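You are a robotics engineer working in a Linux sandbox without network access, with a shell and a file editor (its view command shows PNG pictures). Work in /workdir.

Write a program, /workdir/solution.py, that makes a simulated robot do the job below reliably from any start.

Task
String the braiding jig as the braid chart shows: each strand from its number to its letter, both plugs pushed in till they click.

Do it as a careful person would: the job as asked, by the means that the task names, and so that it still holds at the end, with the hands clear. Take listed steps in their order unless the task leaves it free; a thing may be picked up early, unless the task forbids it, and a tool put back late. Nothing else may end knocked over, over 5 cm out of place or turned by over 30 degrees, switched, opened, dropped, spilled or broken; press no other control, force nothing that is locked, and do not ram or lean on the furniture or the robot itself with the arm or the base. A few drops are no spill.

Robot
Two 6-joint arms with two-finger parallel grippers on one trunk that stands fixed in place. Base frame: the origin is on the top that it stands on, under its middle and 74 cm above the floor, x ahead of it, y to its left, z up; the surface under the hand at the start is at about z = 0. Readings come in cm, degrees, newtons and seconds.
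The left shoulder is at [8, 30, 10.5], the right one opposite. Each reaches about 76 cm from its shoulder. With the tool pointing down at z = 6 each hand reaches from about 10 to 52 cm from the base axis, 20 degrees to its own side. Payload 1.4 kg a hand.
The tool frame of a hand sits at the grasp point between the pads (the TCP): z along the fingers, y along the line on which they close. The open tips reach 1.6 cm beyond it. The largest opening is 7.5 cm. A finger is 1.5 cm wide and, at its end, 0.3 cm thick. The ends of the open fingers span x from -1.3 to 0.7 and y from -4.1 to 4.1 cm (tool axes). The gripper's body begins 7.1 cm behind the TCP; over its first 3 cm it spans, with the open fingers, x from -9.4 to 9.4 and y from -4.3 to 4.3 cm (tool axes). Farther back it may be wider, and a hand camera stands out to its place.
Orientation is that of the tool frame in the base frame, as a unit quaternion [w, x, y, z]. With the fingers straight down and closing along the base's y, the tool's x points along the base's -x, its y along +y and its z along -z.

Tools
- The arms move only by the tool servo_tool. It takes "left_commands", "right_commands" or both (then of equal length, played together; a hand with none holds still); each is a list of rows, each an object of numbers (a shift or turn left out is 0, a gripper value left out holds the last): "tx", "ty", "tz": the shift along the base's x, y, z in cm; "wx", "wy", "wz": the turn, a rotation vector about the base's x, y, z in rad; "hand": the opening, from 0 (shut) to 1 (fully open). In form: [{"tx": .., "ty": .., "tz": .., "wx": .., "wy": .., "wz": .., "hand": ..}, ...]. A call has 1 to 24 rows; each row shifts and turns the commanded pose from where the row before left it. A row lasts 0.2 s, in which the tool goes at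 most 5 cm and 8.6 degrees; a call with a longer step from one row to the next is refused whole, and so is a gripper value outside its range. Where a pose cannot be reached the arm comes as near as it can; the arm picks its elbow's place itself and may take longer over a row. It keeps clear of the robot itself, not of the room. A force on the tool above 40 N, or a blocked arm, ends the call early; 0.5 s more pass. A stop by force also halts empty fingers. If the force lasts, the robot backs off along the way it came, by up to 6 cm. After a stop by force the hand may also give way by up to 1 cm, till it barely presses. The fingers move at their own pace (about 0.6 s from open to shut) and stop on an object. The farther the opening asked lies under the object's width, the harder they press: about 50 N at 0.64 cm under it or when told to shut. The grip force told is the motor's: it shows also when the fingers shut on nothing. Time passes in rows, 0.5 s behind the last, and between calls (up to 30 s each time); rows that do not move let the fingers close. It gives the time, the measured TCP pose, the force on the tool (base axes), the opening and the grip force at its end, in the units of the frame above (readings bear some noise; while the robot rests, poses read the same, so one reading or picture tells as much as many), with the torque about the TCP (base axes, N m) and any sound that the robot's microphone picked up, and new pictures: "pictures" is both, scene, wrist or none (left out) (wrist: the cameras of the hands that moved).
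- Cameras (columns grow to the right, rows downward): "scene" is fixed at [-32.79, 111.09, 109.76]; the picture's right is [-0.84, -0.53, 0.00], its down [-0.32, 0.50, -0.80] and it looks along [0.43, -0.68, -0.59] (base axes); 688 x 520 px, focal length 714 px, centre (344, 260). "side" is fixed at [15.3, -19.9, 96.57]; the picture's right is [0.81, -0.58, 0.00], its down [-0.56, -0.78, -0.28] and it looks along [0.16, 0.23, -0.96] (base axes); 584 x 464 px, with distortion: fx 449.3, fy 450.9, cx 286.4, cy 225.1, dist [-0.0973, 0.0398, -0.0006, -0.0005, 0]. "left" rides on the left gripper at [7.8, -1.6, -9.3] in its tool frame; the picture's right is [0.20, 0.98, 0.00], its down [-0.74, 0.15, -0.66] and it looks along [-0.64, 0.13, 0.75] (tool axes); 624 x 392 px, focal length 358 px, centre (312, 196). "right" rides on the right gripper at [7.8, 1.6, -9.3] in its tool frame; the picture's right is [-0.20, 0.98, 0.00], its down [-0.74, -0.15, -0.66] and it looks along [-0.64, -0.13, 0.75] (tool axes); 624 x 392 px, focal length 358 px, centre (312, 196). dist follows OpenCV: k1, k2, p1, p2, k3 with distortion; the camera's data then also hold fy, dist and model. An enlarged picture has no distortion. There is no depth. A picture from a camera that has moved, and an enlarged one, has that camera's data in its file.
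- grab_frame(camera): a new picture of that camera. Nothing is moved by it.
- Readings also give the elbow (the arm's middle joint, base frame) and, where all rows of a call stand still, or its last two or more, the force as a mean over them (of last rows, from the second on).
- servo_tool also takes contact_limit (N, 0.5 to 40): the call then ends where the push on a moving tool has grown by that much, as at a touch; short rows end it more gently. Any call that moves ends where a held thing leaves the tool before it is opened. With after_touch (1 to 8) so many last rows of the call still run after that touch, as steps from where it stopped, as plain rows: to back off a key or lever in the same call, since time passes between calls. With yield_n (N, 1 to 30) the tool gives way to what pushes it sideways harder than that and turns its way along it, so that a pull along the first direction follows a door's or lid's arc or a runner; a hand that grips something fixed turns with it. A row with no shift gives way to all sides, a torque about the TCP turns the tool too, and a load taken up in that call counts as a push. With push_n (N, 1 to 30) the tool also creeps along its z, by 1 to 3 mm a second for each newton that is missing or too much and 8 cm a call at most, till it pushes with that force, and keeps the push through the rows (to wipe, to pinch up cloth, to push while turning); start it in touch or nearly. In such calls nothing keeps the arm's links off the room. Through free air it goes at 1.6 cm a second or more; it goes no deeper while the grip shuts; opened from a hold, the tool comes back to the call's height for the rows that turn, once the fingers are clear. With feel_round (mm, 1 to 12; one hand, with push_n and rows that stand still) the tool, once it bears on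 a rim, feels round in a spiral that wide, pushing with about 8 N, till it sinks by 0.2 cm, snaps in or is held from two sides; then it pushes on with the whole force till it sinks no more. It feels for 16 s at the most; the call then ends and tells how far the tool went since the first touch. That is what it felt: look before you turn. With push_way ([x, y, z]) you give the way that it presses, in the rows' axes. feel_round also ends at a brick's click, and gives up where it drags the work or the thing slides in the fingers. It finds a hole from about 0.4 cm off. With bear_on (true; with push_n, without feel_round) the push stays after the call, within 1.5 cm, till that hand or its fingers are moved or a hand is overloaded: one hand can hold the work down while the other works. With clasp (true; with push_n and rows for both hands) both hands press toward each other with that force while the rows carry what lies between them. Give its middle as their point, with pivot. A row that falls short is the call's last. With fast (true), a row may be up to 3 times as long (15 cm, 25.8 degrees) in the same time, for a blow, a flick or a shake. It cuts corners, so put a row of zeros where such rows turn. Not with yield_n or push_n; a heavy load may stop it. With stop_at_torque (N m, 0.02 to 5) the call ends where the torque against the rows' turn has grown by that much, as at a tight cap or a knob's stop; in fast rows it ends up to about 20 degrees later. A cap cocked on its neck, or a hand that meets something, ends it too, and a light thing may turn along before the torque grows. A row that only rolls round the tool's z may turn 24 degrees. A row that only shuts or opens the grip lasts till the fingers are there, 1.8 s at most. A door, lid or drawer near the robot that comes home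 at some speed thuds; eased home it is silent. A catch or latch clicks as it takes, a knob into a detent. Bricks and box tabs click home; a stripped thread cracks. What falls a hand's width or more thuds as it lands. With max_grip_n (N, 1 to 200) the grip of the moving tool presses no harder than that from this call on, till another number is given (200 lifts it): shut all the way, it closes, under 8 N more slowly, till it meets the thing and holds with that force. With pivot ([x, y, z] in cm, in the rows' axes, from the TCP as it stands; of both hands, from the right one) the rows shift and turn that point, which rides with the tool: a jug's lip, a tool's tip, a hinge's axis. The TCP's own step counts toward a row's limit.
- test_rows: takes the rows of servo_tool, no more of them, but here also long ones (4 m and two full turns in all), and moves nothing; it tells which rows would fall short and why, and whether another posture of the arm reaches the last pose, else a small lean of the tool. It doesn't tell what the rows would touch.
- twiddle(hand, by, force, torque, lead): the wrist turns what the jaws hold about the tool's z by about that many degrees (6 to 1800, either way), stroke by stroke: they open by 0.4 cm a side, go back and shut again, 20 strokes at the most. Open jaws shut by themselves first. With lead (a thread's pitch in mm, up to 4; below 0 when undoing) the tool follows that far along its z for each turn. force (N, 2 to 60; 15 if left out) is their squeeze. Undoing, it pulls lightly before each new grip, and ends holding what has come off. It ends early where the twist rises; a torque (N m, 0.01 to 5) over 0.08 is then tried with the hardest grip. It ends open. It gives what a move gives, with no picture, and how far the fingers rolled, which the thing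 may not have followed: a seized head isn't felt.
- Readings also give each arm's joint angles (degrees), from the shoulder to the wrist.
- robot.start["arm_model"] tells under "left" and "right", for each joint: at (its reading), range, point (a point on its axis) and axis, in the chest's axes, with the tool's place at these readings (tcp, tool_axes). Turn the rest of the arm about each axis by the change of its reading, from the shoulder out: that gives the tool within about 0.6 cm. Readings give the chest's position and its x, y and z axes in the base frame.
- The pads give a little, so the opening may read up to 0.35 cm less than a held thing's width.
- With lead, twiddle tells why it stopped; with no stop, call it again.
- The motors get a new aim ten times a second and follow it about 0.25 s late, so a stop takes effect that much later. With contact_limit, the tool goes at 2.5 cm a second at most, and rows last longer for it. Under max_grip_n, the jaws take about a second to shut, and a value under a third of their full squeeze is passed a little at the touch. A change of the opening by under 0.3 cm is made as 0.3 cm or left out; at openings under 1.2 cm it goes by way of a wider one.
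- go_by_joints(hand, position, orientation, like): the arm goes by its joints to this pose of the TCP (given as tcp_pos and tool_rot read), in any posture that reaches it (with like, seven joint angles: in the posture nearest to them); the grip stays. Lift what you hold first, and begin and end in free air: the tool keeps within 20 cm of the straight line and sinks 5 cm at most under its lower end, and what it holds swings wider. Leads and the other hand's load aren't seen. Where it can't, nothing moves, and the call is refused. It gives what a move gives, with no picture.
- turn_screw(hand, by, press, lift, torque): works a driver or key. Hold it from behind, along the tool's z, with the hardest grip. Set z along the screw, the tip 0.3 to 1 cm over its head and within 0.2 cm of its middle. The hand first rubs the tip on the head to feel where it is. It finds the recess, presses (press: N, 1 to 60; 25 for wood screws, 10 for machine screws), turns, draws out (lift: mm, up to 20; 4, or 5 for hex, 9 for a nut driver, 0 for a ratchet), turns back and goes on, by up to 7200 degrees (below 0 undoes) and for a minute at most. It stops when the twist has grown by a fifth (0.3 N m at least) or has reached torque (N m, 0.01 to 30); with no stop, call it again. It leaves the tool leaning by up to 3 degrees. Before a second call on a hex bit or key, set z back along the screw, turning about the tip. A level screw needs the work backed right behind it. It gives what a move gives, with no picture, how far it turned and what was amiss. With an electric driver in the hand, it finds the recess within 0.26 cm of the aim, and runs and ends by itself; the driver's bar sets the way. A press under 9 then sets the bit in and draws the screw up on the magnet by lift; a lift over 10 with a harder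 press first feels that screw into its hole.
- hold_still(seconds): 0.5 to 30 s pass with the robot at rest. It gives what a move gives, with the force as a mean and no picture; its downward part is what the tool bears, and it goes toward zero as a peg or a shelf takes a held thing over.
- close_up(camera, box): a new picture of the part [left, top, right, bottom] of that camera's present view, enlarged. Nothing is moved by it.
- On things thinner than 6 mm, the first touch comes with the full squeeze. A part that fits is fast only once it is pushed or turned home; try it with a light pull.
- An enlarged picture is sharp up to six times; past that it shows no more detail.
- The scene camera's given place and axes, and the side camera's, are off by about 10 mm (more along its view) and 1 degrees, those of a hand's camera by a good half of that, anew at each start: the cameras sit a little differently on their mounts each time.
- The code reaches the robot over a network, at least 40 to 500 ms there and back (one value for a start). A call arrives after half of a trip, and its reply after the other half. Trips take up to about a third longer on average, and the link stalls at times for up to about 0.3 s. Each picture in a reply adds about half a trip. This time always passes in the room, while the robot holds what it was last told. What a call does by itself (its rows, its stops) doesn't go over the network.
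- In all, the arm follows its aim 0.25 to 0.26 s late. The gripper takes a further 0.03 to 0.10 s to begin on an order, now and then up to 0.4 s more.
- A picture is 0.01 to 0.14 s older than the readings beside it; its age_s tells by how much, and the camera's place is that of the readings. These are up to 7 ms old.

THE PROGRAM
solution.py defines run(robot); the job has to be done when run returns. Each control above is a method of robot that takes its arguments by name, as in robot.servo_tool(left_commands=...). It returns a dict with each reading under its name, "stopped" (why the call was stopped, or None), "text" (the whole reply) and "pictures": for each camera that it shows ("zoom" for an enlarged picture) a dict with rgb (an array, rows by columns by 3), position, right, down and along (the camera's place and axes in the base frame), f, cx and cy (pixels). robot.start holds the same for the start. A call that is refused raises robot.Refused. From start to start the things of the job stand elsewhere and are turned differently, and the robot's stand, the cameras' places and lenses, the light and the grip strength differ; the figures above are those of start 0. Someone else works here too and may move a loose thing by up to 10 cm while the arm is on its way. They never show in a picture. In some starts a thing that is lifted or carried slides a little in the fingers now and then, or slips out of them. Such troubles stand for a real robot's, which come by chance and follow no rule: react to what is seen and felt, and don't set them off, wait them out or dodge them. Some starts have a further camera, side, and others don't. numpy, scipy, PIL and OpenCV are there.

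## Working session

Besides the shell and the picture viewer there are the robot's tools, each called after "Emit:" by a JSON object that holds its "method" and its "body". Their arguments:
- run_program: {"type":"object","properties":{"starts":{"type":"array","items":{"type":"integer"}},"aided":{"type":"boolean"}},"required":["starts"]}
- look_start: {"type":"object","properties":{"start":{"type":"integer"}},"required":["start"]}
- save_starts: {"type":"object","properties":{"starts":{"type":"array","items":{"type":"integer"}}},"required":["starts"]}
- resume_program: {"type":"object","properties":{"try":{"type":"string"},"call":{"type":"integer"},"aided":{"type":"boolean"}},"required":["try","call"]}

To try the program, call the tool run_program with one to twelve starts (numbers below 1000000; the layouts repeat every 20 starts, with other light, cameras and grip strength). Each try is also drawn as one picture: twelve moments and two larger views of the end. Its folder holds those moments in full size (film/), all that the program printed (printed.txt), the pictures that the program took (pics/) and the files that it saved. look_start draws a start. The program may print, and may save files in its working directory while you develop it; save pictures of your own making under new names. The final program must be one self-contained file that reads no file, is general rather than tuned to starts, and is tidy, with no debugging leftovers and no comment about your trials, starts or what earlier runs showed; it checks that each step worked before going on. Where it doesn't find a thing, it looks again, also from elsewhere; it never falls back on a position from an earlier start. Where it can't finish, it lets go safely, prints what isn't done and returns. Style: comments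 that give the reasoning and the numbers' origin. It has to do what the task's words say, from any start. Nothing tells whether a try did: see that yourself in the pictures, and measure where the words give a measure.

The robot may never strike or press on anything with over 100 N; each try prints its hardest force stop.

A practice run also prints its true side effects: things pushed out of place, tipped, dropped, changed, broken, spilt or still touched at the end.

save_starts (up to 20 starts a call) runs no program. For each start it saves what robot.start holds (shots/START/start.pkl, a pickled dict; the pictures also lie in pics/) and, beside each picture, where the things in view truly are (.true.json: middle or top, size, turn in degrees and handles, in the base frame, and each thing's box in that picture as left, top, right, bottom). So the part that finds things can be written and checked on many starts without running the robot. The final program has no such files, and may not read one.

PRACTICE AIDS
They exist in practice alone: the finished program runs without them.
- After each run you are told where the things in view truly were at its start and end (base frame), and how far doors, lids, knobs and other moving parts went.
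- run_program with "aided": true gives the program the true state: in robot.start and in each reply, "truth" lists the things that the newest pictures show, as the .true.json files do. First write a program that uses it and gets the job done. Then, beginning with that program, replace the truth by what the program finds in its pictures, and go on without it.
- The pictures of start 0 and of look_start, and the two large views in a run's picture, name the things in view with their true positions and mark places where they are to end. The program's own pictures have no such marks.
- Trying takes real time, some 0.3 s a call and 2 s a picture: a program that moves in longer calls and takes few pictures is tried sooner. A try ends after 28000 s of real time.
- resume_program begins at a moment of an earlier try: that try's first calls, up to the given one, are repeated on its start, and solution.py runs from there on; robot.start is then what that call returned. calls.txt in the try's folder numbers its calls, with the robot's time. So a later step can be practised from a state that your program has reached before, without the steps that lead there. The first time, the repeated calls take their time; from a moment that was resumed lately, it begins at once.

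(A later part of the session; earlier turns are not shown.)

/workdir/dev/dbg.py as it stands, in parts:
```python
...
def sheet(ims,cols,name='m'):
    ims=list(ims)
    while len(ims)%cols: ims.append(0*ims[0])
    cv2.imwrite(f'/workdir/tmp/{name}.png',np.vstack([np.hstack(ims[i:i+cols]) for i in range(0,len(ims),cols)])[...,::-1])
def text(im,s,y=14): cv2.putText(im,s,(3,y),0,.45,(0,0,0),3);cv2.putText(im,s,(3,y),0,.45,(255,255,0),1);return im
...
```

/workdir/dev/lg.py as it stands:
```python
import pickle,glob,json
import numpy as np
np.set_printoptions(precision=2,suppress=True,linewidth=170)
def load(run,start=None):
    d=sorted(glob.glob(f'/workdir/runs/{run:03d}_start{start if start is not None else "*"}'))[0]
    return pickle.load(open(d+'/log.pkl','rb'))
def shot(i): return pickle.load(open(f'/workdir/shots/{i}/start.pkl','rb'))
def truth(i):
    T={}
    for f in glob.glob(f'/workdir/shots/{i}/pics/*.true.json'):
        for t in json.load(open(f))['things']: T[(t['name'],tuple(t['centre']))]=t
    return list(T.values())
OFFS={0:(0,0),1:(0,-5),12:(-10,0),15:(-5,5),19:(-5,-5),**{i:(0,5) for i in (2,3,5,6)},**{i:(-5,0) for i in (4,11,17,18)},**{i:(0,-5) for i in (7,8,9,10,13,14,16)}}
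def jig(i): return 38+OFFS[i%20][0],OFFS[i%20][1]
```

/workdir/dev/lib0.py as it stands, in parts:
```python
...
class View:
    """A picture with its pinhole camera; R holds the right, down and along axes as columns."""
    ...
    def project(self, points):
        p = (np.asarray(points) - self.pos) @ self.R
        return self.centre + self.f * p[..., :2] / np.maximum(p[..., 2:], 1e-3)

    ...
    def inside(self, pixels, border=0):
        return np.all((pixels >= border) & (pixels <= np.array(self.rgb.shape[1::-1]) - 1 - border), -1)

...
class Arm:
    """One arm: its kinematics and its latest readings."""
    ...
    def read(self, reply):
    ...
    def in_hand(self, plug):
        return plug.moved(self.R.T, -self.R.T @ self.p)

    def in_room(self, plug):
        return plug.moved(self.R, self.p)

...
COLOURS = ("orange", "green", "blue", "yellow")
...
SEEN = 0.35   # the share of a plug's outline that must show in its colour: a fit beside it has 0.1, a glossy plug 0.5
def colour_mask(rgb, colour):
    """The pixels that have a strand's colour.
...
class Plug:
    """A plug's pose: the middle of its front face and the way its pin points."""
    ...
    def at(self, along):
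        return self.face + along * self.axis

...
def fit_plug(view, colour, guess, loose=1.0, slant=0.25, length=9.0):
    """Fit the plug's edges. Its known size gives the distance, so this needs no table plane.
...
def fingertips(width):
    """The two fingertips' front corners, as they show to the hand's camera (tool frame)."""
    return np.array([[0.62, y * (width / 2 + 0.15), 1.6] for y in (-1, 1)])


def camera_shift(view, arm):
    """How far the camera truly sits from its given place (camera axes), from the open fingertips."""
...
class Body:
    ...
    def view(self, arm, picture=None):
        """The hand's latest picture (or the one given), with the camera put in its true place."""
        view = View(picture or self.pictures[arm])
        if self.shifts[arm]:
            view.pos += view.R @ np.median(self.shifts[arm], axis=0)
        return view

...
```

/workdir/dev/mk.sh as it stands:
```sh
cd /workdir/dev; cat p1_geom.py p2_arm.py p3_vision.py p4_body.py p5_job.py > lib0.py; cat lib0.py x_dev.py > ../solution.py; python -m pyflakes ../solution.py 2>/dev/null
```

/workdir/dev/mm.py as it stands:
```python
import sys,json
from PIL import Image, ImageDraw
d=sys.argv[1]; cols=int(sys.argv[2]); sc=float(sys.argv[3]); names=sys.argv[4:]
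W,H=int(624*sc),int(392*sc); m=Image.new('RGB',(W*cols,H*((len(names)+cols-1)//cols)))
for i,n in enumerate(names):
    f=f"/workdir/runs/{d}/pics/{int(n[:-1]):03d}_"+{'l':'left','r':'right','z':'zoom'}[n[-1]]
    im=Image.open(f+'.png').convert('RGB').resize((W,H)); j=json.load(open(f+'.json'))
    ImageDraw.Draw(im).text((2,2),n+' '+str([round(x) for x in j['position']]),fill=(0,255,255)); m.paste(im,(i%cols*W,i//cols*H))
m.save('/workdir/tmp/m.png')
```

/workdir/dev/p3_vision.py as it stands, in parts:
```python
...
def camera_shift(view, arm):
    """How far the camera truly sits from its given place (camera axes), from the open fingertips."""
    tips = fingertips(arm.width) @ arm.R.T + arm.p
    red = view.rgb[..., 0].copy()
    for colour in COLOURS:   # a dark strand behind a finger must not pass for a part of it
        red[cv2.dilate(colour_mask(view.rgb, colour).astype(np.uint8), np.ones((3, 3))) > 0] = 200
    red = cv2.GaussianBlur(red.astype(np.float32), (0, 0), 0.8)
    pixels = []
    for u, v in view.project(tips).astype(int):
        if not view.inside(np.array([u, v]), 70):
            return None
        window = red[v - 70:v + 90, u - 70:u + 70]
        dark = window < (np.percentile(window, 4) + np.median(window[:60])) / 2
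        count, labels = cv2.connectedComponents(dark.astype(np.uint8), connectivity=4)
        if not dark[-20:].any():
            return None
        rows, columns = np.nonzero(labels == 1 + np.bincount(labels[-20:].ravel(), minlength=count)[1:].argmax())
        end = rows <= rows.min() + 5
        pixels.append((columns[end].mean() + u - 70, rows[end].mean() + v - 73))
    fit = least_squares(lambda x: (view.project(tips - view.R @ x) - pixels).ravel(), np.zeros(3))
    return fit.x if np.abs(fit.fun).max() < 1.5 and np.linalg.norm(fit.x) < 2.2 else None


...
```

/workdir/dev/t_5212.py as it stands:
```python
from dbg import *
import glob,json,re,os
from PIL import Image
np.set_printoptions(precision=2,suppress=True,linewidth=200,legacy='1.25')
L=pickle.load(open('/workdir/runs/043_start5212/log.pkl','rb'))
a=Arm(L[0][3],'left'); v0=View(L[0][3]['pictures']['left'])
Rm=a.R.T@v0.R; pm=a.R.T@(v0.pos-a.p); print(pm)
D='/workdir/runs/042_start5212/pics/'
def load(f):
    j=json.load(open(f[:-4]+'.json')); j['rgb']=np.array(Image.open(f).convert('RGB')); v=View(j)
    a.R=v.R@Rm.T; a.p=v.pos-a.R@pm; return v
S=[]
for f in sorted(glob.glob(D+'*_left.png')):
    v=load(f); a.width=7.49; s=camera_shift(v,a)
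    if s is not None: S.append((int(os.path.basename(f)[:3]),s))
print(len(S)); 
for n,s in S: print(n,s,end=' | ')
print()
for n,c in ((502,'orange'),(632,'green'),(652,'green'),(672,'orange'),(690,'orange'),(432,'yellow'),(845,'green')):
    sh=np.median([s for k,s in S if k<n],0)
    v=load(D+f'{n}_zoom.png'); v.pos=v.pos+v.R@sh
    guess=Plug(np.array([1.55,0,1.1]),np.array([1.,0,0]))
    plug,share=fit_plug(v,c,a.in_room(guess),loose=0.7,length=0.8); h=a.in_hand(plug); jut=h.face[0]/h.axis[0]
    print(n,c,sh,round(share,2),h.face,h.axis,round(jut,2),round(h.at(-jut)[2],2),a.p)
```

```bash
cd /workdir/dev; cat > t_shift.py <<'E'
from dbg import *
import sys,os
np.set_printoptions(precision=2,suppress=True,linewidth=200,legacy='1.25')
for d in sorted(glob.glob('/workdir/runs/'+sys.argv[1])):
    if not os.path.exists(d+'/log.pkl'): continue
    L=pickle.load(open(d+'/log.pkl','rb'))
    out=os.path.basename(d)
    for name in ('left','right'):
        S=[];n=0
        for e in L:
            r=e[3]
            if not isinstance(r,dict) or name not in r.get('pictures',{}): continue
            a=Arm(L[0][3],name); a.read(r)
            if a.width<=7: continue
            n+=1; s=camera_shift(View(r['pictures'][name]),a)
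            if s is not None: S.append(s)
        S=np.array(S).reshape(-1,3)
        m=np.median(S,0) if len(S) else np.zeros(3)
        out+=f'  {name[0]} {len(S)}/{n} med {m} mad {np.median(np.abs(S-m),0) if len(S) else 0} max {np.abs(S-m).max(0) if len(S) else 0}'
    print(out)
E
python t_shift.py '043*'; python t_shift.py '03[89]*'
```

```text
043_start5212  l 1/26 med [ 0.06  0.07 -0.01] mad [0. 0. 0.] max [0. 0. 0.]  r 13/28 med [ 0.46 -0.27  0.19] mad [0.02 0.05 0.01] max [0.06 0.06 0.06]
038_start4216  l 1/16 med [0.13 0.3  1.77] mad [0. 0. 0.] max [0. 0. 0.]  r 13/21 med [-0.41  0.51  1.31] mad [0.03 0.05 0.04] max [0.13 0.14 0.67]
038_start4308  l 8/19 med [ 0.03 -0.12  1.88] mad [0.04 0.04 0.01] max [0.1  0.07 0.09]  r 17/22 med [-0.4  -0.16 -0.6 ] mad [0.03 0.05 0.03] max [0.13 0.09 0.3 ]
038_start4311  l 9/18 med [-0.05 -0.71  0.18] mad [0.02 0.02 0.03] max [0.08 0.07 0.18]  r 12/16 med [-0.28 -0.2  -0.35] mad [0.05 0.03 0.02] max [0.47 0.22 1.6 ]
038_start4312  l 11/22 med [-0.35  0.32  0.09] mad [0.03 0.03 0.03] max [0.14 0.08 0.18]  r 9/23 med [-0.15 -0.17  0.57] mad [0.05 0.04 0.03] max [0.22 0.17 0.92]
038_start4314  l 9/19 med [ 0.12  0.52 -0.72] mad [0.01 0.01 0.02] max [0.06 0.06 0.06]  r 9/19 med [-0.32 -0.53  0.12] mad [0.06 0.02 0.01] max [0.07 0.06 0.07]
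038_start4316  l 15/23 med [ 0.03 -0.27 -0.21] mad [0.02 0.04 0.05] max [0.11 0.12 0.19]  r 18/29 med [ 0.39 -0.43  0.68] mad [0.05 0.03 0.03] max [0.12 0.08 0.13]
038_start4318  l 10/18 med [-0.04 -0.1   0.12] mad [0.04 0.02 0.05] max [0.12 0.11 0.16]  r 10/18 med [ 0.28 -0.21 -0.03] mad [0.01 0.05 0.01] max [0.63 0.19 1.8 ]
038_start4319  l 6/18 med [-0.03  0.08  1.15] mad [0.02 0.01 0.03] max [0.13 0.07 0.22]  r 9/20 med [ 0.12 -0.12 -0.03] mad [0.06 0.02 0.05] max [0.12 0.09 0.18]
039_start4216  l 2/20 med [0.27 0.32 1.45] mad [0.02 0.02 0.01] max [0.02 0.02 0.01]  r 20/27 med [-0.42  0.49  1.28] mad [0.02 0.05 0.03] max [0.1  0.12 0.51]
039_start4316  l 10/16 med [ 0.03 -0.25 -0.22] mad [0.01 0.03 0.03] max [0.07 0.08 0.14]  r 15/25 med [ 0.38 -0.42  0.71] mad [0.06 0.03 0.04] max [0.14 0.08 0.21]
039_start4402  l 8/16 med [0.12 0.5  0.45] mad [0.02 0.02 0.01] max [0.06 0.06 0.07]  r 9/18 med [-0.19 -0.18 -0.88] mad [0.01 0.03 0.02] max [0.2  0.07 0.74]
039_start4406  l 8/16 med [-0.01 -0.64  0.03] mad [0.01 0.02 0.09] max [0.12 0.08 0.27]  r 9/17 med [-0.01  0.22 -0.44] mad [0.04 0.02 0.03] max [0.16 0.07 0.3 ]
039_start4408  l 9/20 med [-0.21  0.16  0.29] mad [0.03 0.03 0.02] max [0.22 0.06 0.54]  r 19/25 med [ 0.37 -0.07 -0.32] mad [0.02 0.02 0.03] max [0.19 0.14 0.25]
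039_start4412  l 3/21 med [ 0.27 -0.31  1.05] mad [0.02 0.01 0.01] max [0.03 0.05 0.05]  r 12/22 med [ 0.31 -0.03  1.48] mad [0.02 0.02 0.02] max [0.05 0.08 0.12]
039_start4415  l 8/18 med [ 0.84 -0.27 -0.19] mad [0.04 0.03 0.02] max [0.05 0.05 0.09]  r 10/21 med [-0.4  -0.74 -0.78] mad [0.02 0.03 0.08] max [0.25 0.12 1.1 ]
039_start4417  l 10/16 med [ 0.59  0.32 -0.55] mad [0.04 0.02 0.03] max [0.11 0.07 0.23]  r 10/17 med [0.68 0.42 0.44] mad [0.03 0.03 0.03] max [0.08 0.07 0.14]
```

```bash
cd /workdir/dev; cat > t_shift2.py <<'E'
from dbg import *
import sys,os
np.set_printoptions(precision=2,suppress=True,linewidth=200,legacy='1.25')
d=sorted(glob.glob('/workdir/runs/'+sys.argv[1]))[0]; name=sys.argv[2]
L=pickle.load(open(d+'/log.pkl','rb'))
def cs(view, arm):
    tips = fingertips(arm.width) @ arm.R.T + arm.p
    red = view.rgb[..., 0].copy()
    for colour in COLOURS:
        red[cv2.dilate(colour_mask(view.rgb, colour).astype(np.uint8), np.ones((3, 3))) > 0] = 200
    red = cv2.GaussianBlur(red.astype(np.float32), (0, 0), 0.8)
    pixels = []; im=view.rgb.copy()
    for u, v in view.project(tips).astype(int):
        if not view.inside(np.array([u, v]), 70): return im,'out'
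        window = red[v - 70:v + 90, u - 70:u + 70]
        dark = window < (np.percentile(window, 4) + np.median(window[:60])) / 2
        count, labels = cv2.connectedComponents(dark.astype(np.uint8), connectivity=4)
        if not dark[-20:].any(): return im,'nodark'
        m=labels == 1 + np.bincount(labels[-20:].ravel(), minlength=count)[1:].argmax()
        rows, columns = np.nonzero(m)
        edge=m&~ndimage.binary_erosion(m)
        im[v-70:v+90,u-70:u+70][edge]=(255,0,255)
        end = rows <= rows.min() + 5
        pixels.append((columns[end].mean() + u - 70, rows[end].mean() + v - 73))
        cv2.circle(im,(int(u),int(v)),3,(0,255,255),-1)
    fit = least_squares(lambda x: (view.project(tips - view.R @ x) - pixels).ravel(), np.zeros(3))
    return im,f'{fit.x} {np.abs(fit.fun).max():.1f}'
ims=[]
for i,e in enumerate(L):
    r=e[3]
    if not isinstance(r,dict) or name not in r.get('pictures',{}): continue
    a=Arm(L[0][3],name); a.read(r)
    if a.width<=7: continue
    im,s=cs(View(r['pictures'][name]),a); print(i,a.width,s)
    ims.append(text(im,f'{i} {s}'))
sheet(ims[:9],3)
E
python t_shift2.py '043*' left
```

```text
0 7.5 [ 0.28 -0.02  3.65] 1.9
1 7.5 [ 0.14  0.09 -0.1 ] 2.1
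2 7.5 [0.61 0.45 2.15] 20.6
3 7.5 [0.17 0.38 0.44] 12.6
4 7.5 [ 0.04  0.08 -0.07] 1.9
5 7.5 [ 0.06  0.08 -0.06] 1.8
6 7.5 [-0.04  0.49  0.04] 11.4
7 7.5 [ 0.05  0.07 -0.06] 1.8
9 7.5 [0.07 0.71 0.43] 22.0
18 7.5 [ 0.15  0.07 -0.12] 2.1
19 7.5 [0.33 0.07 0.81] 4.5
20 7.5 [0.07 0.46 0.25] 14.5
21 7.5 [ 0.04  0.05 -0.06] 1.8
22 7.5 [ 0.06  0.07 -0.01] 1.2
30 7.5 nodark
74 7.5 [ 0.07  0.07 -0.1 ] 1.8
83 7.5 [ 0.07  0.02 -0.12] 2.5
85 7.5 [ 0.05  0.04 -0.07] 2.5
90 7.5 [ 0.05  0.02 -0.12] 1.8
125 7.48 [0.61 0.76 2.41] 32.0
306 7.48 [-0.01  0.    0.08] 2.5
311 7.48 [ 0.51  0.79 -1.75] 10.3
339 7.44 [ 0.08  0.01 -0.14] 1.9
504 7.47 [0.   0.03 0.06] 2.0
509 7.47 [-0.56  1.46 -4.32] 3.8
534 7.45 [-0.4   0.65  4.25] 29.9
```

View /workdir/tmp/m.png

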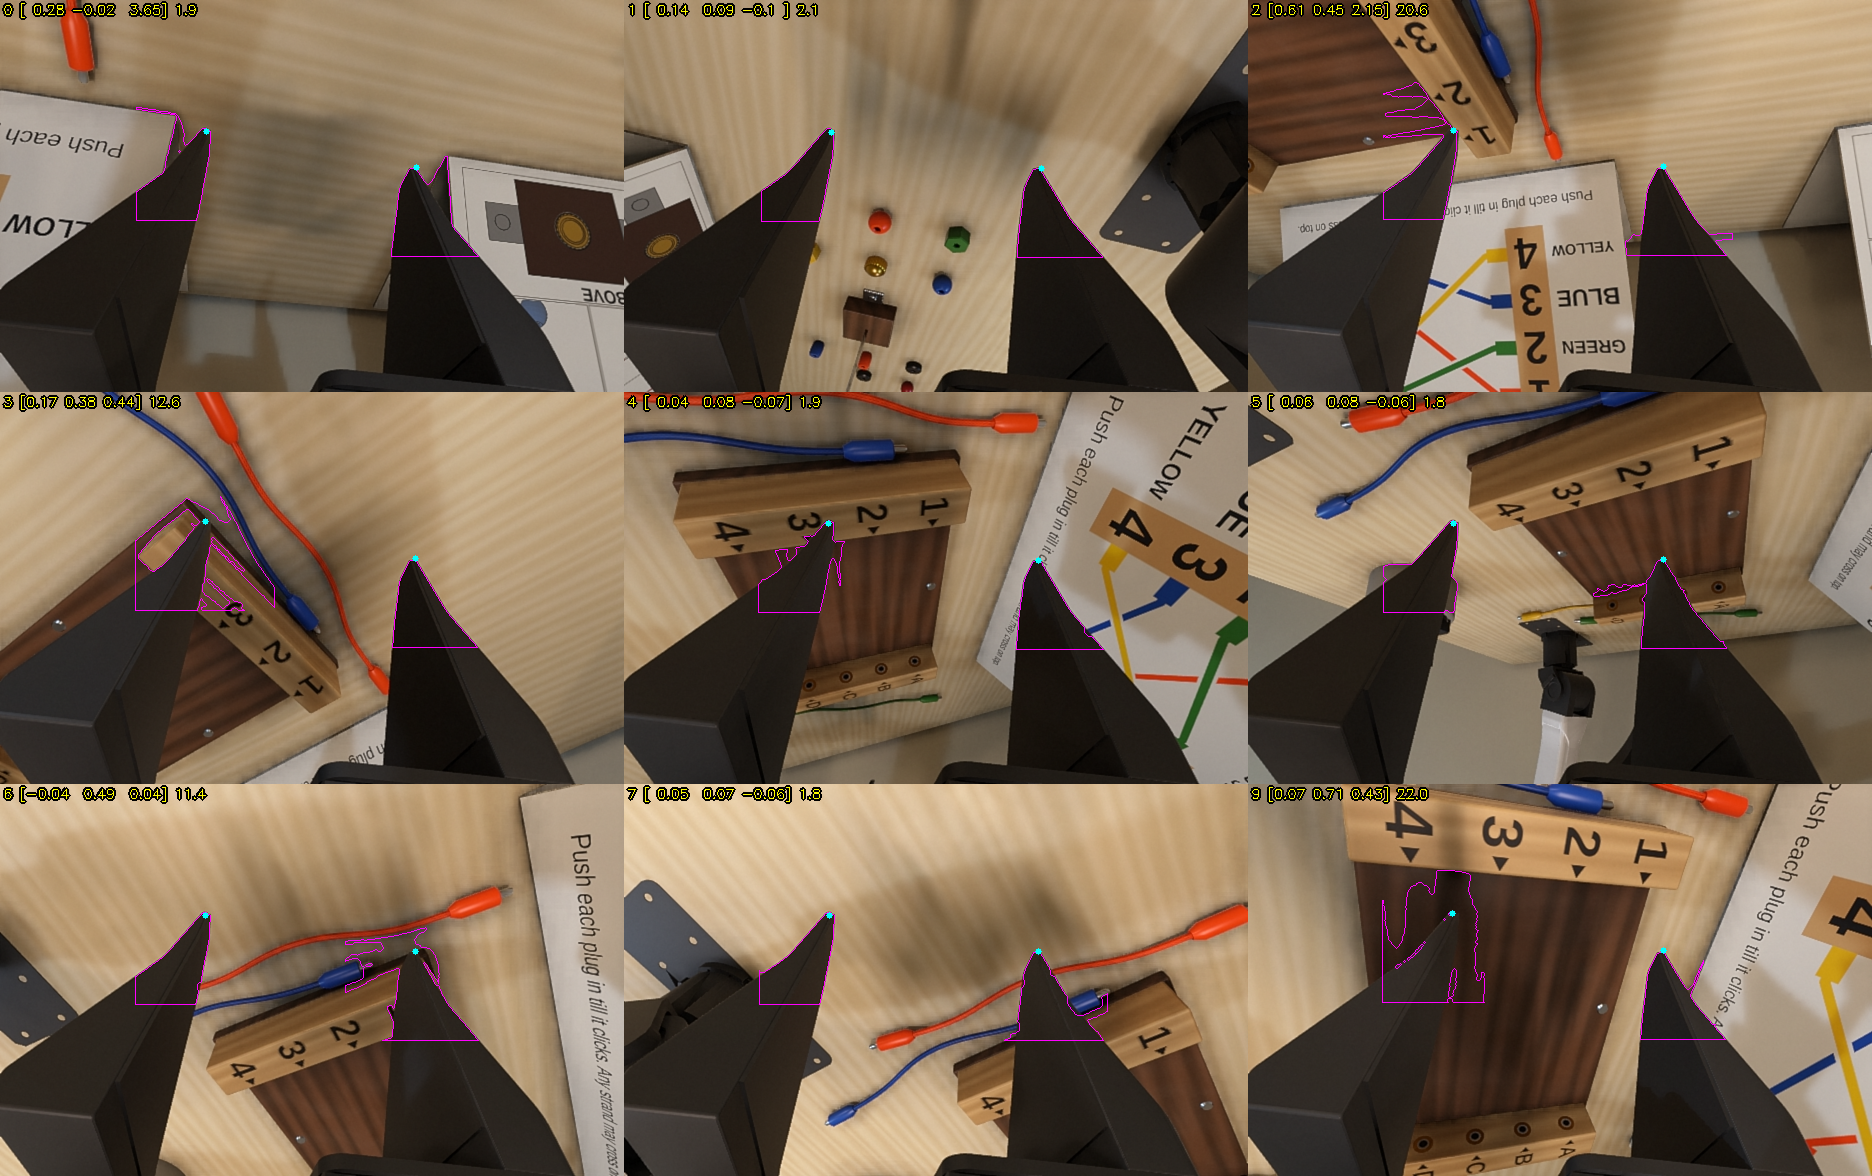

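```bash
cd /workdir/dev; cat > t_shift3.py <<'E'
from dbg import *
import sys,os
from multiprocessing import Pool
np.set_printoptions(precision=2,suppress=True,linewidth=200,legacy='1.25')
def cs(view, arm):
    tips = fingertips(arm.width) @ arm.R.T + arm.p
    red = view.rgb[..., 0].copy()
    for colour in COLOURS:
        red[cv2.dilate(colour_mask(view.rgb, colour).astype(np.uint8), np.ones((3, 3))) > 0] = 200
    red = cv2.GaussianBlur(red.astype(np.float32), (0, 0), 0.8)
    pixels = []
    for u, v in view.project(tips).astype(int):
        if not view.inside(np.array([u, v]), 70): return None
        window = red[v - 70:v + 90, u - 70:u + 70]
        dark = window < (np.percentile(window, 4) + np.median(window[:60])) / 2
        count, labels = cv2.connectedComponents(dark.astype(np.uint8), connectivity=4)
        if not dark[-20:].any(): return None
        m=labels == 1 + np.bincount(labels[-20:].ravel(), minlength=count)[1:].argmax()
        rows, columns = np.nonzero(m)
        end = rows <= rows.min() + 5
        pixels.append((columns[end].mean() + u - 70, rows[end].mean() + v - 73))
    fit = least_squares(lambda x: (view.project(tips - view.R @ x) - pixels).ravel(), np.zeros(3))
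    return np.r_[fit.x, fit.fun[np.abs(fit.fun).argmax()]*0+np.abs(fit.fun).max()*np.sign(fit.fun[1]), (pixels-view.project(tips)).ravel()]
def one(d):
    L=pickle.load(open(d+'/log.pkl','rb')); out={}
    for name in ('left','right'):
        S=[]
        for i,e in enumerate(L):
            r=e[3]
            if not isinstance(r,dict) or name not in r.get('pictures',{}) or e[1] not in('start','servo_tool'): continue
            a=Arm(L[0][3],name); a.read(r)
            if a.width<=7: continue
            s=cs(View(r['pictures'][name]),a)
            if s is not None: S.append(np.r_[i,s])
        out[name]=np.array(S)
    return os.path.basename(d),out
if __name__=='__main__':
    ds=[d for d in sorted(glob.glob('/workdir/runs/0[234]*')) if os.path.exists(d+'/log.pkl')]
    print(len(ds))
    with Pool(4) as p: R=p.map(one,ds)
    pickle.dump(R,open('shifts.pkl','wb'))
E
nproc; time python t_shift3.py
```

```text
2
98
real	3m21.585s
user	5m3.852s
sys	1m14.027s
```

```bash
cd /workdir/dev; cat > t_shift4.py <<'E'
import pickle,numpy as np
np.set_printoptions(precision=2,suppress=True,linewidth=200,legacy='1.25')
R=pickle.load(open('shifts.pkl','rb'))
def consensus(S):
    P=S[:,5:9]; D=np.abs(P[:,None]-P[None]).max(-1); k=(D<3).sum(1).argmax(); m=D[k]<3
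    return np.median(S[m,1:4],0), np.median(S[m,4]), m.sum()
rolls=[]
for name,o in R:
    for h,S in o.items():
        if len(S)<5: continue
        rolls.append(consensus(S)[1])
print('roll px', np.percentile(np.abs(rolls),[50,75,90,95,99,100]))
def est_thr(t):
    def f(S):
        ok=(np.abs(S[:,4])<t)&(np.linalg.norm(S[:,1:4],axis=1)<2.2)
        return np.median(S[ok,1:4],0) if ok.any() else np.zeros(3), ok.sum()
    return f
for label,f in [(f'thr{t}',est_thr(t)) for t in (1.5,2.5,3,3.5,4,5)]:
    E=[];N=[]
    for name,o in R:
        for h,S in o.items():
            if len(S)<10: continue
            c=consensus(S)[0]
            e=max(np.linalg.norm(f(S[:k])[0]-c) for k in range(9,len(S)+1))
            E.append((e,name,h,f(S[:9])[1])); N.append(f(S[:9])[1])
    E.sort(reverse=True)
    print(label,'n after survey',np.percentile(N,[0,5,50]),'err',np.percentile([e[0] for e in E],[50,90,99]),[(round(e,2),n,h,k) for e,n,h,k in E[:6]])
E
python t_shift4.py
```

```text
roll px [ 0.46  0.8   1.27  1.49  2.   27.  ]
thr1.5 n after survey [0. 3. 6.] err [0.04 0.09 0.3 ] [(2.73, '020_start12', 'right', 3), (0.34, '026_start72', 'right', 2), (0.3, '038_start4216', 'left', 1), (0.14, '026_start62', 'right', 5), (0.14, '022_start32', 'right', 3), (0.14, '024_start32', 'left', 5)]
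thr2.5 n after survey [2.   3.65 6.  ] err [0.04 0.09 0.34] [(2.73, '020_start12', 'right', 3), (0.34, '026_start72', 'right', 2), (0.34, '025_start58', 'right', 3), (0.14, '026_start62', 'right', 5), (0.14, '022_start32', 'right', 3), (0.14, '024_start32', 'left', 5)]
thr3 n after survey [2.   3.65 6.  ] err [0.04 0.09 0.34] [(2.73, '020_start12', 'right', 3), (0.34, '026_start72', 'right', 2), (0.34, '025_start58', 'right', 3), (0.14, '022_start32', 'right', 3), (0.14, '024_start32', 'left', 5), (0.13, '020_start12', 'left', 6)]
thr3.5 n after survey [3.   3.65 6.  ] err [0.04 0.09 0.16] [(2.73, '020_start12', 'right', 3), (0.34, '025_start58', 'right', 3), (0.14, '022_start32', 'right', 3), (0.14, '024_start32', 'left', 5), (0.13, '020_start12', 'left', 6), (0.13, '026_start72', 'right', 3)]
thr4 n after survey [3.   3.65 6.  ] err [0.04 0.09 0.16] [(2.73, '020_start12', 'right', 3), (0.34, '025_start58', 'right', 3), (0.14, '022_start32', 'right', 3), (0.14, '024_start32', 'left', 5), (0.13, '020_start12', 'left', 6), (0.13, '026_start72', 'right', 3)]
thr5 n after survey [3.   3.65 6.  ] err [0.04 0.09 0.16] [(2.73, '020_start12', 'right', 3), (0.34, '025_start58', 'right', 3), (0.14, '022_start32', 'right', 3), (0.14, '024_start32', 'left', 5), (0.13, '020_start12', 'left', 6), (0.13, '026_start72', 'right', 3)]
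```

```bash
cd /workdir/dev; python t_5212.py; sed -n '380,384p;500,504p' ../runs/042_start5212/calls.txt | cut -c1-300; cat ../runs/042_start5212/pics/382_left.json | head -c 600; python mm.py ../runs/042_start5212 3 1 370l 382l 502z 2>&1 | tail -1
```

```text
[ 7.73 -1.58 -9.31]
3
382 [ 0.52 -0.14  1.28] | 400 [ 0.09  0.08 -0.15] | 440 [ 0.09  0.07 -0.05] | 
502 orange [ 0.09  0.07 -0.05] 0.99 [1.89 0.04 1.09] [1.   0.01 0.01] 1.89 1.07 [26.27 31.3   1.68]
632 green [ 0.09  0.07 -0.05] 1.0 [1.84 0.06 1.49] [0.99 0.02 0.14] 1.86 1.22 [16.16  4.52  2.68]
652 green [ 0.09  0.07 -0.05] 0.99 [1.74 0.05 1.19] [0.99 0.02 0.11] 1.75 0.99 [15.96  4.28  2.37]
672 orange [ 0.09  0.07 -0.05] 0.99 [1.66 0.05 1.27] [1.   0.02 0.04] 1.66 1.2 [26.   31.14  1.81]
690 orange [ 0.09  0.07 -0.05] 0.98 [2.04 0.07 1.16] [1.   0.04 0.01] 2.04 1.13 [26.65 31.97  1.87]
432 yellow [ 0.31 -0.03  0.56] 0.0 [1.31 0.05 1.38] [0.99 0.03 0.1 ] 1.32 1.24 [16.48 19.09  2.18]
845 green [ 0.09  0.07 -0.05] 0.98 [1.95 0.06 0.95] [0.99 0.03 0.11] 1.96 0.74 [14.82  1.42  2.41]
380 600.0 s close_up
381 602.3 s servo_tool
382 602.6 s close_up
383 605.3 s servo_tool
384 606.6 s servo_tool
500 760.3 s test_rows
501 760.7 s test_rows
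502 761.0 s test_rows
503 761.5 s test_rows
504 761.8 s test_rows
{"position": [6.31, 21.73, 18.54], "right": [-0.0365, 0.9828, -0.1809], "down": [0.7492, 0.1467, 0.6459], "along": [0.6614, -0.112, -0.7417], "f": 357.8, "cx": 312.0, "cy": 196.0, "age_s": 0.09}
```

```bash
cd /workdir/dev; cat > t_5212b.py <<'E'
exec(open('t_5212.py').read().split('S=[]')[0])
for sh in ([0,0,0],[0.31,-0.03,0.56],[0.52,-0.14,1.28]):
  print('shift',sh)
  for n,c in ((432,'yellow'),(502,'orange'),(632,'green'),(652,'green'),(672,'orange'),(690,'orange'),(845,'green')):
    v=load(D+f'{n}_zoom.png'); p0=v.pos.copy()
    v.pos=p0+v.R@[0.07,0.07,-0.07]
    true=fit_plug(v,c,a.in_room(Plug(np.array([1.55,0,1.1]),np.array([1.,0,0]))),loose=0.7,length=0.8)[0]
    v.pos=p0+v.R@np.array(sh)
    guess=Plug(true.face+v.R@(np.array(sh)-[0.07,0.07,-0.07]),true.axis)
    plug,share=fit_plug(v,c,guess,loose=0.7,length=0.8); h=a.in_hand(plug); jut=h.face[0]/h.axis[0]
    ok=share>=SEEN and abs(h.face[1])<0.4 and h.at(-jut)[2]<1.6 and -0.25<h.axis[2]<0.5 and 1<jut<2.6
    print('  ',n,c,round(share,2),h.face,h.axis,round(jut,2),round(h.at(-jut)[2],2),'ok' if ok else 'REJECT')
E
python t_5212b.py
```

```text
[ 7.73 -1.58 -9.31]
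shift [0, 0, 0]
   432 yellow 0.0 [ 1.68 -0.09  1.  ] [ 0.97 -0.02 -0.24] 1.73 1.41 REJECT
   502 orange 0.99 [ 1.89 -0.05  1.18] [1.   0.01 0.01] 1.89 1.15 ok
   632 green 1.0 [ 1.85 -0.04  1.56] [0.99 0.02 0.14] 1.87 1.29 ok
   652 green 0.99 [ 1.74 -0.05  1.27] [0.99 0.02 0.11] 1.75 1.07 ok
   672 orange 0.99 [ 1.66 -0.04  1.35] [1.   0.02 0.04] 1.66 1.28 ok
   690 orange 0.98 [ 2.04 -0.03  1.24] [1.   0.04 0.01] 2.04 1.21 ok
   845 green 0.98 [ 1.95 -0.03  1.03] [0.99 0.03 0.11] 1.97 0.82 ok
shift [0.31, -0.03, 0.56]
   432 yellow 0.0 [1.4  0.28 1.45] [ 0.97 -0.02 -0.23] 1.44 1.79 REJECT
   502 orange 0.99 [1.62 0.32 1.62] [1.   0.01 0.01] 1.62 1.6 ok
   632 green 1.0 [1.57 0.33 2.01] [0.99 0.02 0.14] 1.59 1.78 REJECT
   652 green 0.99 [1.46 0.33 1.72] [0.99 0.02 0.11] 1.47 1.55 ok
   672 orange 0.99 [1.38 0.33 1.79] [1.   0.02 0.04] 1.38 1.74 REJECT
   690 orange 0.98 [1.77 0.35 1.69] [1.   0.04 0.01] 1.77 1.66 REJECT
   845 green 0.98 [1.68 0.34 1.48] [0.99 0.03 0.11] 1.69 1.29 ok
shift [0.52, -0.14, 1.28]
   432 yellow 0.0 [1.06 0.56 2.06] [ 0.97 -0.02 -0.23] 1.1 2.32 REJECT
   502 orange 0.99 [1.28 0.6  2.23] [1.   0.01 0.01] 1.28 2.22 REJECT
   632 green 1.0 [1.23 0.62 2.62] [0.99 0.02 0.14] 1.25 2.44 REJECT
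   652 green 0.99 [1.12 0.61 2.33] [0.99 0.02 0.11] 1.13 2.2 REJECT
   672 orange 0.99 [1.04 0.61 2.41] [1.   0.02 0.04] 1.04 2.37 REJECT
   690 orange 0.98 [1.43 0.63 2.3 ] [1.   0.04 0.01] 1.43 2.28 REJECT
   845 green 0.98 [1.34 0.62 2.09] [0.99 0.03 0.11] 1.35 1.95 REJECT
```

```bash
cd /workdir/dev; cp p3_vision.py p3_vision.v042; python - <<'E'
s=open('p3_vision.py').read()
old="    return fit.x if np.abs(fit.fun).max() < 1.5 and np.linalg.norm(fit.x) < 2.2 else None\n"
new=("    # The tips show 215 px apart, so a camera that is also rolled by 2 degrees leaves a miss of 3.5 px.\n"
     "    # With more than that, something dark behind a finger was taken for its tip.\n"
     "    return fit.x if np.abs(fit.fun).max() < 3.5 and np.linalg.norm(fit.x) < 2.2 else None\n")
assert old in s
open('p3_vision.py','w').write(s.replace(old,new))
E
sh mk.sh; python t_shift.py '043*';  python t_shift.py '03[89]*4216'; python t_shift.py '039*4412'; cat st.py
```

```text
043_start5212  l 14/26 med [ 0.06  0.06 -0.07] mad [0.02 0.02 0.04] max [0.09 0.06 0.15]  r 13/28 med [ 0.46 -0.27  0.19] mad [0.02 0.05 0.01] max [0.06 0.06 0.06]
038_start4216  l 9/16 med [0.21 0.39 1.5 ] mad [0.03 0.04 0.02] max [0.08 0.09 0.26]  r 13/21 med [-0.41  0.51  1.31] mad [0.03 0.05 0.04] max [0.13 0.14 0.67]
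039_start4216  l 11/20 med [0.24 0.37 1.5 ] mad [0.03 0.03 0.02] max [0.08 0.08 0.11]  r 21/27 med [-0.42  0.49  1.28] mad [0.02 0.05 0.03] max [0.65 0.58 1.91]
039_start4412  l 10/21 med [ 0.27 -0.32  1.08] mad [0.03 0.02 0.03] max [0.12 0.05 0.29]  r 12/22 med [ 0.31 -0.03  1.48] mad [0.02 0.02 0.02] max [0.05 0.08 0.12]
# st.py RUN [width] [max lines] : digest of notes
import sys,glob,re
W=int(sys.argv[2]) if len(sys.argv)>2 else 150; M=int(sys.argv[3]) if len(sys.argv)>3 else 10
for d in sorted(glob.glob(f'/workdir/runs/{int(sys.argv[1]):03d}_start*')):
    N=open(d+'/notes.txt').read().split('\n'); print('##',d.split('/')[-1],open(d+'/printed.txt').read().strip().split('\n')[-1][:150])
    F=[re.search(r'push (\S+)',l)[1] for l in N if l.endswith(' snap') and 'push' in l]; print('   snaps at',' '.join(F))
    out=[];seen=set()
    for l in N:
        if 'stops so far' in l or 'hardest press' in l: continue
        if any(w in l for w in ('SETBACK','>>','push -1 ','chart None','order','NB ')):
            key=re.sub(r'[-\d\. ]+','',l)[:60]
            if key not in seen or 'SETBACK' in l: out.append(l[:W])
            seen.add(key)
    for l in out[:M]: print('  ',l)
    if len(out)>M: print('   ...',len(out)-M,'more')
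```

```bash
cd /workdir/dev; cat p1_geom.py p2_arm.py; sed -n 160,300p p3_vision.py
```

```text
"""String the braiding jig as its chart shows.

The hands' cameras find the jig by the marks on its rails, read the chart and find the four strands.
The left hand serves the number rail and the right hand the letter rail. A hand takes a plug from
above, lets the strand's free end down before the jig, aims by its own camera and pushes till the
plug clicks; then the other hand does the same with the free end. A plug that lies awkwardly is first
laid elsewhere, by itself or by its cord. At the end each hand looks along its rail.

The arms and cameras are off by up to 6 degrees. So whatever has to be exact is measured by the camera
of the hand that does the work, from close by and in the same posture. Lengths are in cm.
"""
import itertools
from collections import namedtuple
from contextlib import suppress

import cv2
import numpy as np
from scipy import ndimage
from scipy.optimize import least_squares
from scipy.spatial.transform import Rotation

UP = np.array([0.0, 0.0, 1.0])


# ---------------------------------------------------------------- geometry

def rot(v):
    """Rotation matrix of a rotation vector (rad)."""
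    return cv2.Rodrigues(np.asarray(v, float))[0]


def rotvec(R):
    return Rotation.from_matrix(R).as_rotvec()


def unit(v):
    return v / np.linalg.norm(v)


def heading(deg):
    """Level unit vector at that angle from the base's x."""
    return np.array([np.cos(np.radians(deg)), np.sin(np.radians(deg)), 0.0])


def azimuth(v):
    return np.degrees(np.arctan2(v[1], v[0]))


def tool(view, pitch=0.0, roll=0.0):
    """Tool orientation, fingers about down, its camera looking towards azimuth `view`.

    pitch > 0 swings the fingertips the way the camera looks, roll > 0 to the left of that.
    A plug is held along the tool's x, so roll only turns it about its own axis.
    """
    view, pitch, roll = np.radians([view, pitch, roll])
    return rot([0, 0, view]) @ rot([roll, 0, 0]) @ rot([0, -pitch, 0]) @ np.diag([-1.0, 1.0, -1.0])


class View:
    """A picture with its pinhole camera; R holds the right, down and along axes as columns."""

    def __init__(self, pic):
        self.rgb = pic["rgb"]
        self.pos = np.array(pic["position"], float)
        self.R = Rotation.from_matrix(np.column_stack([pic["right"], pic["down"], pic["along"]])).as_matrix()
        self.f = pic["f"]
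        self.centre = np.array([pic["cx"], pic["cy"]]) - 0.5   # array indices name a pixel's middle

    def project(self, points):
        p = (np.asarray(points) - self.pos) @ self.R
        return self.centre + self.f * p[..., :2] / np.maximum(p[..., 2:], 1e-3)

    def rays(self, pixels):
        d = (np.asarray(pixels, float) - self.centre) / self.f
        return np.concatenate([d, np.ones_like(d[..., :1])], -1) @ self.R.T

    def on_plane(self, pixels, z):
        d = self.rays(pixels)
        return self.pos + d * ((z - self.pos[2]) / np.minimum(d[..., 2:], -1e-3))

    def inside(self, pixels, border=0):
        return np.all((pixels >= border) & (pixels <= np.array(self.rgb.shape[1::-1]) - 1 - border), -1)

    def sample(self, image, points):
        """The image's values where a grid of points shows (0 outside the picture)."""
        p = self.project(points).astype(np.float32)
        return cv2.remap(image, p[..., 0], p[..., 1], cv2.INTER_LINEAR)


# ---------------------------------------------------------------- the arms

# Both from the readings of slow moves and pushes: how far friction keeps each joint behind its
# command, and how stiffly the motors hold it (N m a rad).
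JOINT_LAG = np.radians([0.3, 0.8, 0.55, 0.5, 0.45, 0.5])
JOINT_STIFFNESS = np.array([80.0, 80.0, 80.0, 10.0, 10.0, 10.0])


class Arm:
    """One arm: its kinematics and its latest readings."""

    def __init__(self, start, name):
        self.name = name
        self.side = 1 if name == "left" else -1
        model = start["arm_model"][name]
        chest, axes = np.array(start["chest position"]), np.array(start["chest axes"]).T
        self.real = [i for i, (lo, hi) in enumerate(model["range"]) if hi > lo]   # one entry is a dummy
        self.home = np.radians(model["at"])[self.real]
        self.limits = np.radians(model["range"])[self.real]
        self.points = np.array(model["point"])[self.real] @ axes.T + chest
        self.axes = np.array([unit(axes @ model["axis"][i]) for i in self.real])
        self.tcp = axes @ model["tcp"] + chest
        self.tool_axes = Rotation.from_matrix(axes @ np.array(model["tool_axes"]).T).as_matrix()
        self.lead = np.zeros(6)   # by how much the command runs ahead of each joint
        self.read(start)

    def read(self, reply):
        if self.name + "_tcp_pos" in reply:
            w, x, y, z = reply[self.name + "_tool_rot"]
            self.p = np.array(reply[self.name + "_tcp_pos"], float)
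            self.R = Rotation.from_quat([x, y, z, w]).as_matrix()
            self.q = np.radians(reply[self.name + "_joint angles"])[self.real]
            self.width = reply[self.name + "_gripper_width"]
            self.force = np.array(reply[self.name + "_ft_force"])  #DBG

    def in_hand(self, plug):
        return plug.moved(self.R.T, -self.R.T @ self.p)

    def in_room(self, plug):
        return plug.moved(self.R, self.p)

    def mirrored(self, x, y, z, view, pitch, roll):
        """A pose written for the left arm, as it is for this one."""
        return np.array([x, self.side * y, z], float), tool(self.side * view, pitch, self.side * roll)

    def forward(self, q):
        """TCP, tool orientation, and each joint's point and axis at the angles q."""
        R, t, points, axes = np.eye(3), np.zeros(3), [], []
        for point, axis, turn in zip(self.points, self.axes, q - self.home):
            points.append(R @ point + t)
            axes.append(R @ axis)
            step = rot(axis * turn)
            t = t + R @ (point - step @ point)
            R = R @ step
        return R @ self.tcp + t, R @ self.tool_axes, np.array(points), np.array(axes)

    def jacobian(self, q, offset=np.zeros(3)):
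        """Shift (cm) of the TCP plus offset, and turn of the tool, for a rad of each joint."""
        p, _, points, axes = self.forward(q)
        return np.vstack([np.cross(axes, p + offset - points).T, axes.T])

    def margin(self, q):
        """The least distance of a joint from its limit (degrees)."""
        return np.degrees(np.minimum(q - self.limits[:, 0], self.limits[:, 1] - q).min())

    def solve(self, p, R):
        """Joint angles for a pose and their margin (below 0: out of reach)."""
        # Seed: the start posture, swung towards the target and rolled to its view.
        q = self.home.copy()
        bearing = azimuth(p - self.points[0])
        q[0] = np.radians(bearing) * np.sign(self.axes[0][2])
        q[5] = np.radians((azimuth(np.cross(R[:, 1], UP)) - bearing + 180) % 360 - 180) * np.sign(self.axes[5][2])
        for _ in range(30):
            p0, R0, points, axes = self.forward(q)
            error = np.r_[p - p0, 20 * cv2.Rodrigues(R @ R0.T)[0].ravel()]   # 20 cm: about the hand's length
            if np.abs(error).max() < 0.02:
                return q, self.margin(q)
            J = np.vstack([np.cross(axes, p0 - points).T, 20 * axes.T])
            step = np.linalg.solve(J.T @ J + np.eye(6), J.T @ error)
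            q = q + step * min(1.0, 0.5 / np.abs(step).max())
        return q, -90.0

    def leaning(self, p, R):
        """R, leant outward as little as needed to reach p: high up or far out the wrist cannot point down."""
        across = np.cross(unit((p - self.points[0]) * [1, 1, 0]), UP)
        choices = [rot(across * np.radians(lean)) @ R for lean in range(0, 80, 5)]
        return next((choice for choice in choices if self.solve(p, choice)[1] > 4), R)

    def take_up(self, path):
        """The row that takes up the joints' lag for a path, so that the tool ends where the path does."""
        (p0, R0), (p1, R1) = path(0.9), path(1.0)
        J = self.jacobian(self.solve(p1, R1)[0])
        turns = np.linalg.solve(J, 10 * np.r_[p1 - p0, rotvec(R1 @ R0.T)])
        lead = np.where(np.abs(turns) > 0.002, JOINT_LAG * np.sign(turns), self.lead)
        change = J @ lead - self.jacobian(self.q) @ self.lead
        self.lead = lead
        return row(change[:3], change[3:])

    def line(self, p, R):
        """Straight path from the present pose, as a function of 0..1."""
        p0, R0, turn = self.p, self.R, rotvec(R @ self.R.T)
        return lambda s: (p0 + s * (p - p0), rot(s * turn) @ R0)

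    def joint_path(self, q0, q1):
        return lambda s: self.forward(q0 + s * (q1 - q0))[:2]

    def swing(self, p, R):
        """Path that is straight in the joints, so it stays inside their limits all the way."""
        path = self.joint_path(self.q, self.solve(p, R)[0])
        slip = self.p - path(0)[0]   # the model and the readings differ by a few mm
        return lambda s: (path(s)[0] + (1 - s) * slip, path(s)[1])


def wind_up(J, force):
    """How far each joint's command must lie beyond the joint for that force (N) at the Jacobian's point."""
    return J[:3].T @ force / 100 / JOINT_STIFFNESS


def row(shift=(0, 0, 0), turn=(0, 0, 0), **more):
    return dict(zip(("tx", "ty", "tz", "wx", "wy", "wz"), map(float, [*shift, *turn])), **more)


def rows_through(poses):
    return [row(p1 - p0, rotvec(R1 @ R0.T)) for (p0, R0), (p1, R1) in zip(poses, poses[1:])]


def rows_along(path, count):
    return rows_through([path(s) for s in np.linspace(0, 1, count + 1)])


def rows_needed(path, step):
    """Rows for a path at `step` cm a row; a row's turn stays under the servo's 8.6 degrees."""
    rows = np.array([list(r.values()) for r in rows_along(path, 12)])
    shift, turn = np.linalg.norm(rows[:, :3], axis=1).max(), np.linalg.norm(rows[:, 3:], axis=1).max()
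    return max(1, int(np.ceil(12 * max(shift / step, turn / min(0.135, 0.07 * step)))))



def strand_pixels(view, colour, floor):
    """A colour's patch in a picture: its pixels, where they lie and how thick the strand is there (radius, cm).

    floor(pixels) gives the points where a plug's axis seen there would lie (NaN where none can).
    """
    patch = cv2.morphologyEx(colour_mask(view.rgb, colour).astype(np.uint8), cv2.MORPH_CLOSE, np.ones((3, 3)))
    pixels = np.nonzero(patch)
    points = floor(np.column_stack(pixels[::-1]))
    inward = cv2.distanceTransform(np.pad(patch, 1), cv2.DIST_L2, 5)[1:-1, 1:-1]   # padded: the border is an edge too
    radius = inward[pixels] * ((points - view.pos) @ view.R[:, 2]) / view.f
    return pixels, points, radius


def find_plugs(view, colour, floor):
    """The plugs of a colour in a picture."""
    pixels, points, radius = strand_pixels(view, colour, floor)
    thick = np.zeros(view.rgb.shape[:2], np.uint8)
    thick[pixels] = radius > 0.42   # between the cord's 0.22 and the plug's 0.65
    count, labels = cv2.connectedComponents(cv2.dilate(thick, np.ones((3, 3))))
    found = []
    for i in range(1, count):
        core = points[(labels[pixels] == i) & (radius > 0.42)]
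        if len(core) < 12:
            continue
        middle = core.mean(0)
        # The cord tells the plug's line and its rear end: it leaves the body straight.
        offsets = (points - middle) * [1, 1, 0]
        distance = np.linalg.norm(offsets, axis=1)
        near = offsets[(distance > 2.6) & (distance < 4.2)]
        line = np.linalg.svd(offsets[distance < 2.4], full_matrices=False)[2][0]
        cord = [np.sum(near @ way > 0.85 * np.linalg.norm(near, axis=1)) for way in (line, -line)]
        axis = -line if cord[0] > cord[1] else line
        if max(cord) >= 5 and view.inside(view.project([middle - 3 * axis, middle + 2.2 * axis])).all():
            plug, share = fit_plug(view, colour, Plug(middle + 1.35 * axis, axis), loose=0.5, slant=0.15)
            # From afar its size tells the distance only within a tenth; what it lies on tells it better.
            lying = floor(view.project([plug.at(-1.35)]))[0]
            level = unit(plug.axis * [1, 1, 0])
            if share > SEEN and level @ axis > 0.9 and np.isfinite(lying[2]):   # a half hidden plug fits askew
                axis = unit(level + np.clip(plug.axis[2], -0.25, 0.25) * UP)   # from afar its slope is unsure
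                found.append(Plug((plug.at(-1.35) if plug.at(-1.35)[2] > lying[2] + 2 else lying) + 1.35 * axis, axis))
    return found


def cord_at(points, place, way):
    """The point of a cord next to a place and its direction there (about `way`), or None if it does not pass."""
    for reach in (2.2, 1.4):
        near = points[np.linalg.norm((points - place)[:, :2], axis=1) < reach]
        if len(near) < 15:
            return None
        middle = near.mean(0)
        line = np.linalg.svd((near - middle) * [1, 1, 0], full_matrices=False)[2][0]
        way = line * np.sign(line @ way)
        place = middle + way * ((place - middle) @ way)
    return place, way


def coverage(view, colour, plug, reach=0.0):
    """The share of a plug's body that shows in its colour, for each shift across the view up to `reach` cm."""
    along, across = np.meshgrid(np.arange(-2.6 - reach, reach, 0.1), np.arange(-0.6 - reach, 0.6 + reach, 0.1))
    grid = plug.face + along[..., None] * plug.axis + across[..., None] * plug.frame(view.pos)[:, 2]
    mask = colour_mask(view.sample(view.rgb, grid), colour)
    return ndimage.uniform_filter(1.0 * mask, (12, 26), mode="constant"), grid   # the body's size in mm


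def centred(view, colour, plug):
    """The plug, shifted across the view onto the thickest part of its colour nearby."""
    share, grid = coverage(view, colour, plug, 2.0)
    shifts = (grid - plug.at(-1.3)).reshape(-1, 3)
    return Plug(plug.face + shifts[np.argmax(share.ravel() - 0.1 * np.linalg.norm(shifts, axis=1))], plug.axis)


def colours_beside(view, plug):
    """The colours that show where the fingers would close on a plug."""
    along, across = np.meshgrid(np.arange(-3, -0.3, 0.1), np.arange(-1.5, 1.5, 0.1))
    grid = plug.face + along[..., None] * plug.axis + across[..., None] * unit(np.cross(UP, plug.axis))
    patch = view.sample(view.rgb, grid)
    # Eroded, because a strand's blurred edge can pass for another colour.
    return {colour for colour in COLOURS
            if ndimage.binary_erosion(colour_mask(patch, colour), np.ones((3, 3))).sum() > 8}


DEBUG = {}  #DBG
# ---------------------------------------------------------------- the jig

# A rail's frame: origin amid its four sockets on the inner face, x towards 1 or A, z up, y as the
# base's. The figures (cm) were triangulated from close views of the rails.
SOCKET_X = np.array([6.0, 2.0, -2.0, -6.0])
RAIL_TOP = 1.51          # over the sockets
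ARROW_Y = 0.72           # an arrow mark's centroid, from the inner face
GLYPHS = {1: [(-0.09, 1.30), (-0.03, 1.32), (0.0, 1.25), (-0.01, 1.23)],     # centroids of 1..4 and
          -1: [(-0.04, 1.26), (0.02, 1.22), (0.02, 1.17), (0.03, 1.22)]}     # A..D, from their arrows
SOCKET_Z = 3.3           # over the table


class Rail:
    """Pose of the number rail (side 1) or the letter rail (side -1)."""

    def __init__(self, side, origin, R=np.eye(3)):
        self.side, self.origin, self.R = side, np.asarray(origin, float), R

    def socket(self, k):
        return self.origin + SOCKET_X[k] * self.R[:, 0]

    @property
    def inward(self):
        """The way a plug is pushed."""
        return self.side * self.R[:, 1]

    def marks(self):
        """The four arrows, then the four glyphs, in the rail's frame."""
        glyphs = np.array(GLYPHS[self.side])
        x = np.r_[SOCKET_X, SOCKET_X + glyphs[:, 0]]
        y = self.side * (ARROW_Y + np.r_[np.zeros(4), glyphs[:, 1]])
        return np.column_stack([x, y, np.full(8, RAIL_TOP)])


def dark_marks(view, rail, slack):
    """Small dark spots on the rail's top plane: centroids (rail frame) and areas (cm2)."""
    res = 20   # pixels a cm
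    x, y = np.meshgrid(np.arange(-9 - slack, 9 + slack, 1 / res),
                       rail.side * 1.5 + np.arange(-3 - slack, 3 + slack, 1 / res), indexing="ij")
    grid = np.stack([x, y, np.full_like(x, RAIL_TOP)], -1)
    world = grid @ rail.R.T + rail.origin
    grey = cv2.GaussianBlur(view.sample(view.rgb, world)[..., :2].astype(np.float32).sum(-1), (0, 0), 0.7) + 2
    # Closing over 0.95 cm wipes out the print and leaves the wood with its shadows.
    dark = 1 - grey / cv2.morphologyEx(grey, cv2.MORPH_CLOSE, cv2.getStructuringElement(cv2.MORPH_ELLIPSE, (19, 19)))
    inside = view.inside(view.project(world), 2)
    count, labels, stats, _ = cv2.connectedComponentsWithStats((dark > 0.4).astype(np.uint8))
    centres, areas = [], []
    for i in range(1, count):
        left, top, w, h, size = stats[i]
        box = np.s_[top - 4:top + h + 4, left - 4:left + w + 4]
        if size < 15 or max(w, h) > 3 * res or min(left, top) < 4 or not inside[box].all():
            continue
        spot = labels[box] == i
        depth = np.percentile(dark[box][spot], 80)
        halo = ndimage.binary_dilation(spot, iterations=2)
        weight = np.clip(2 * dark[box] / depth - 0.5, 0, 1) * halo
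        # Print has light wood all round it; a nook of the dark board between the rail and a plug has not.
```

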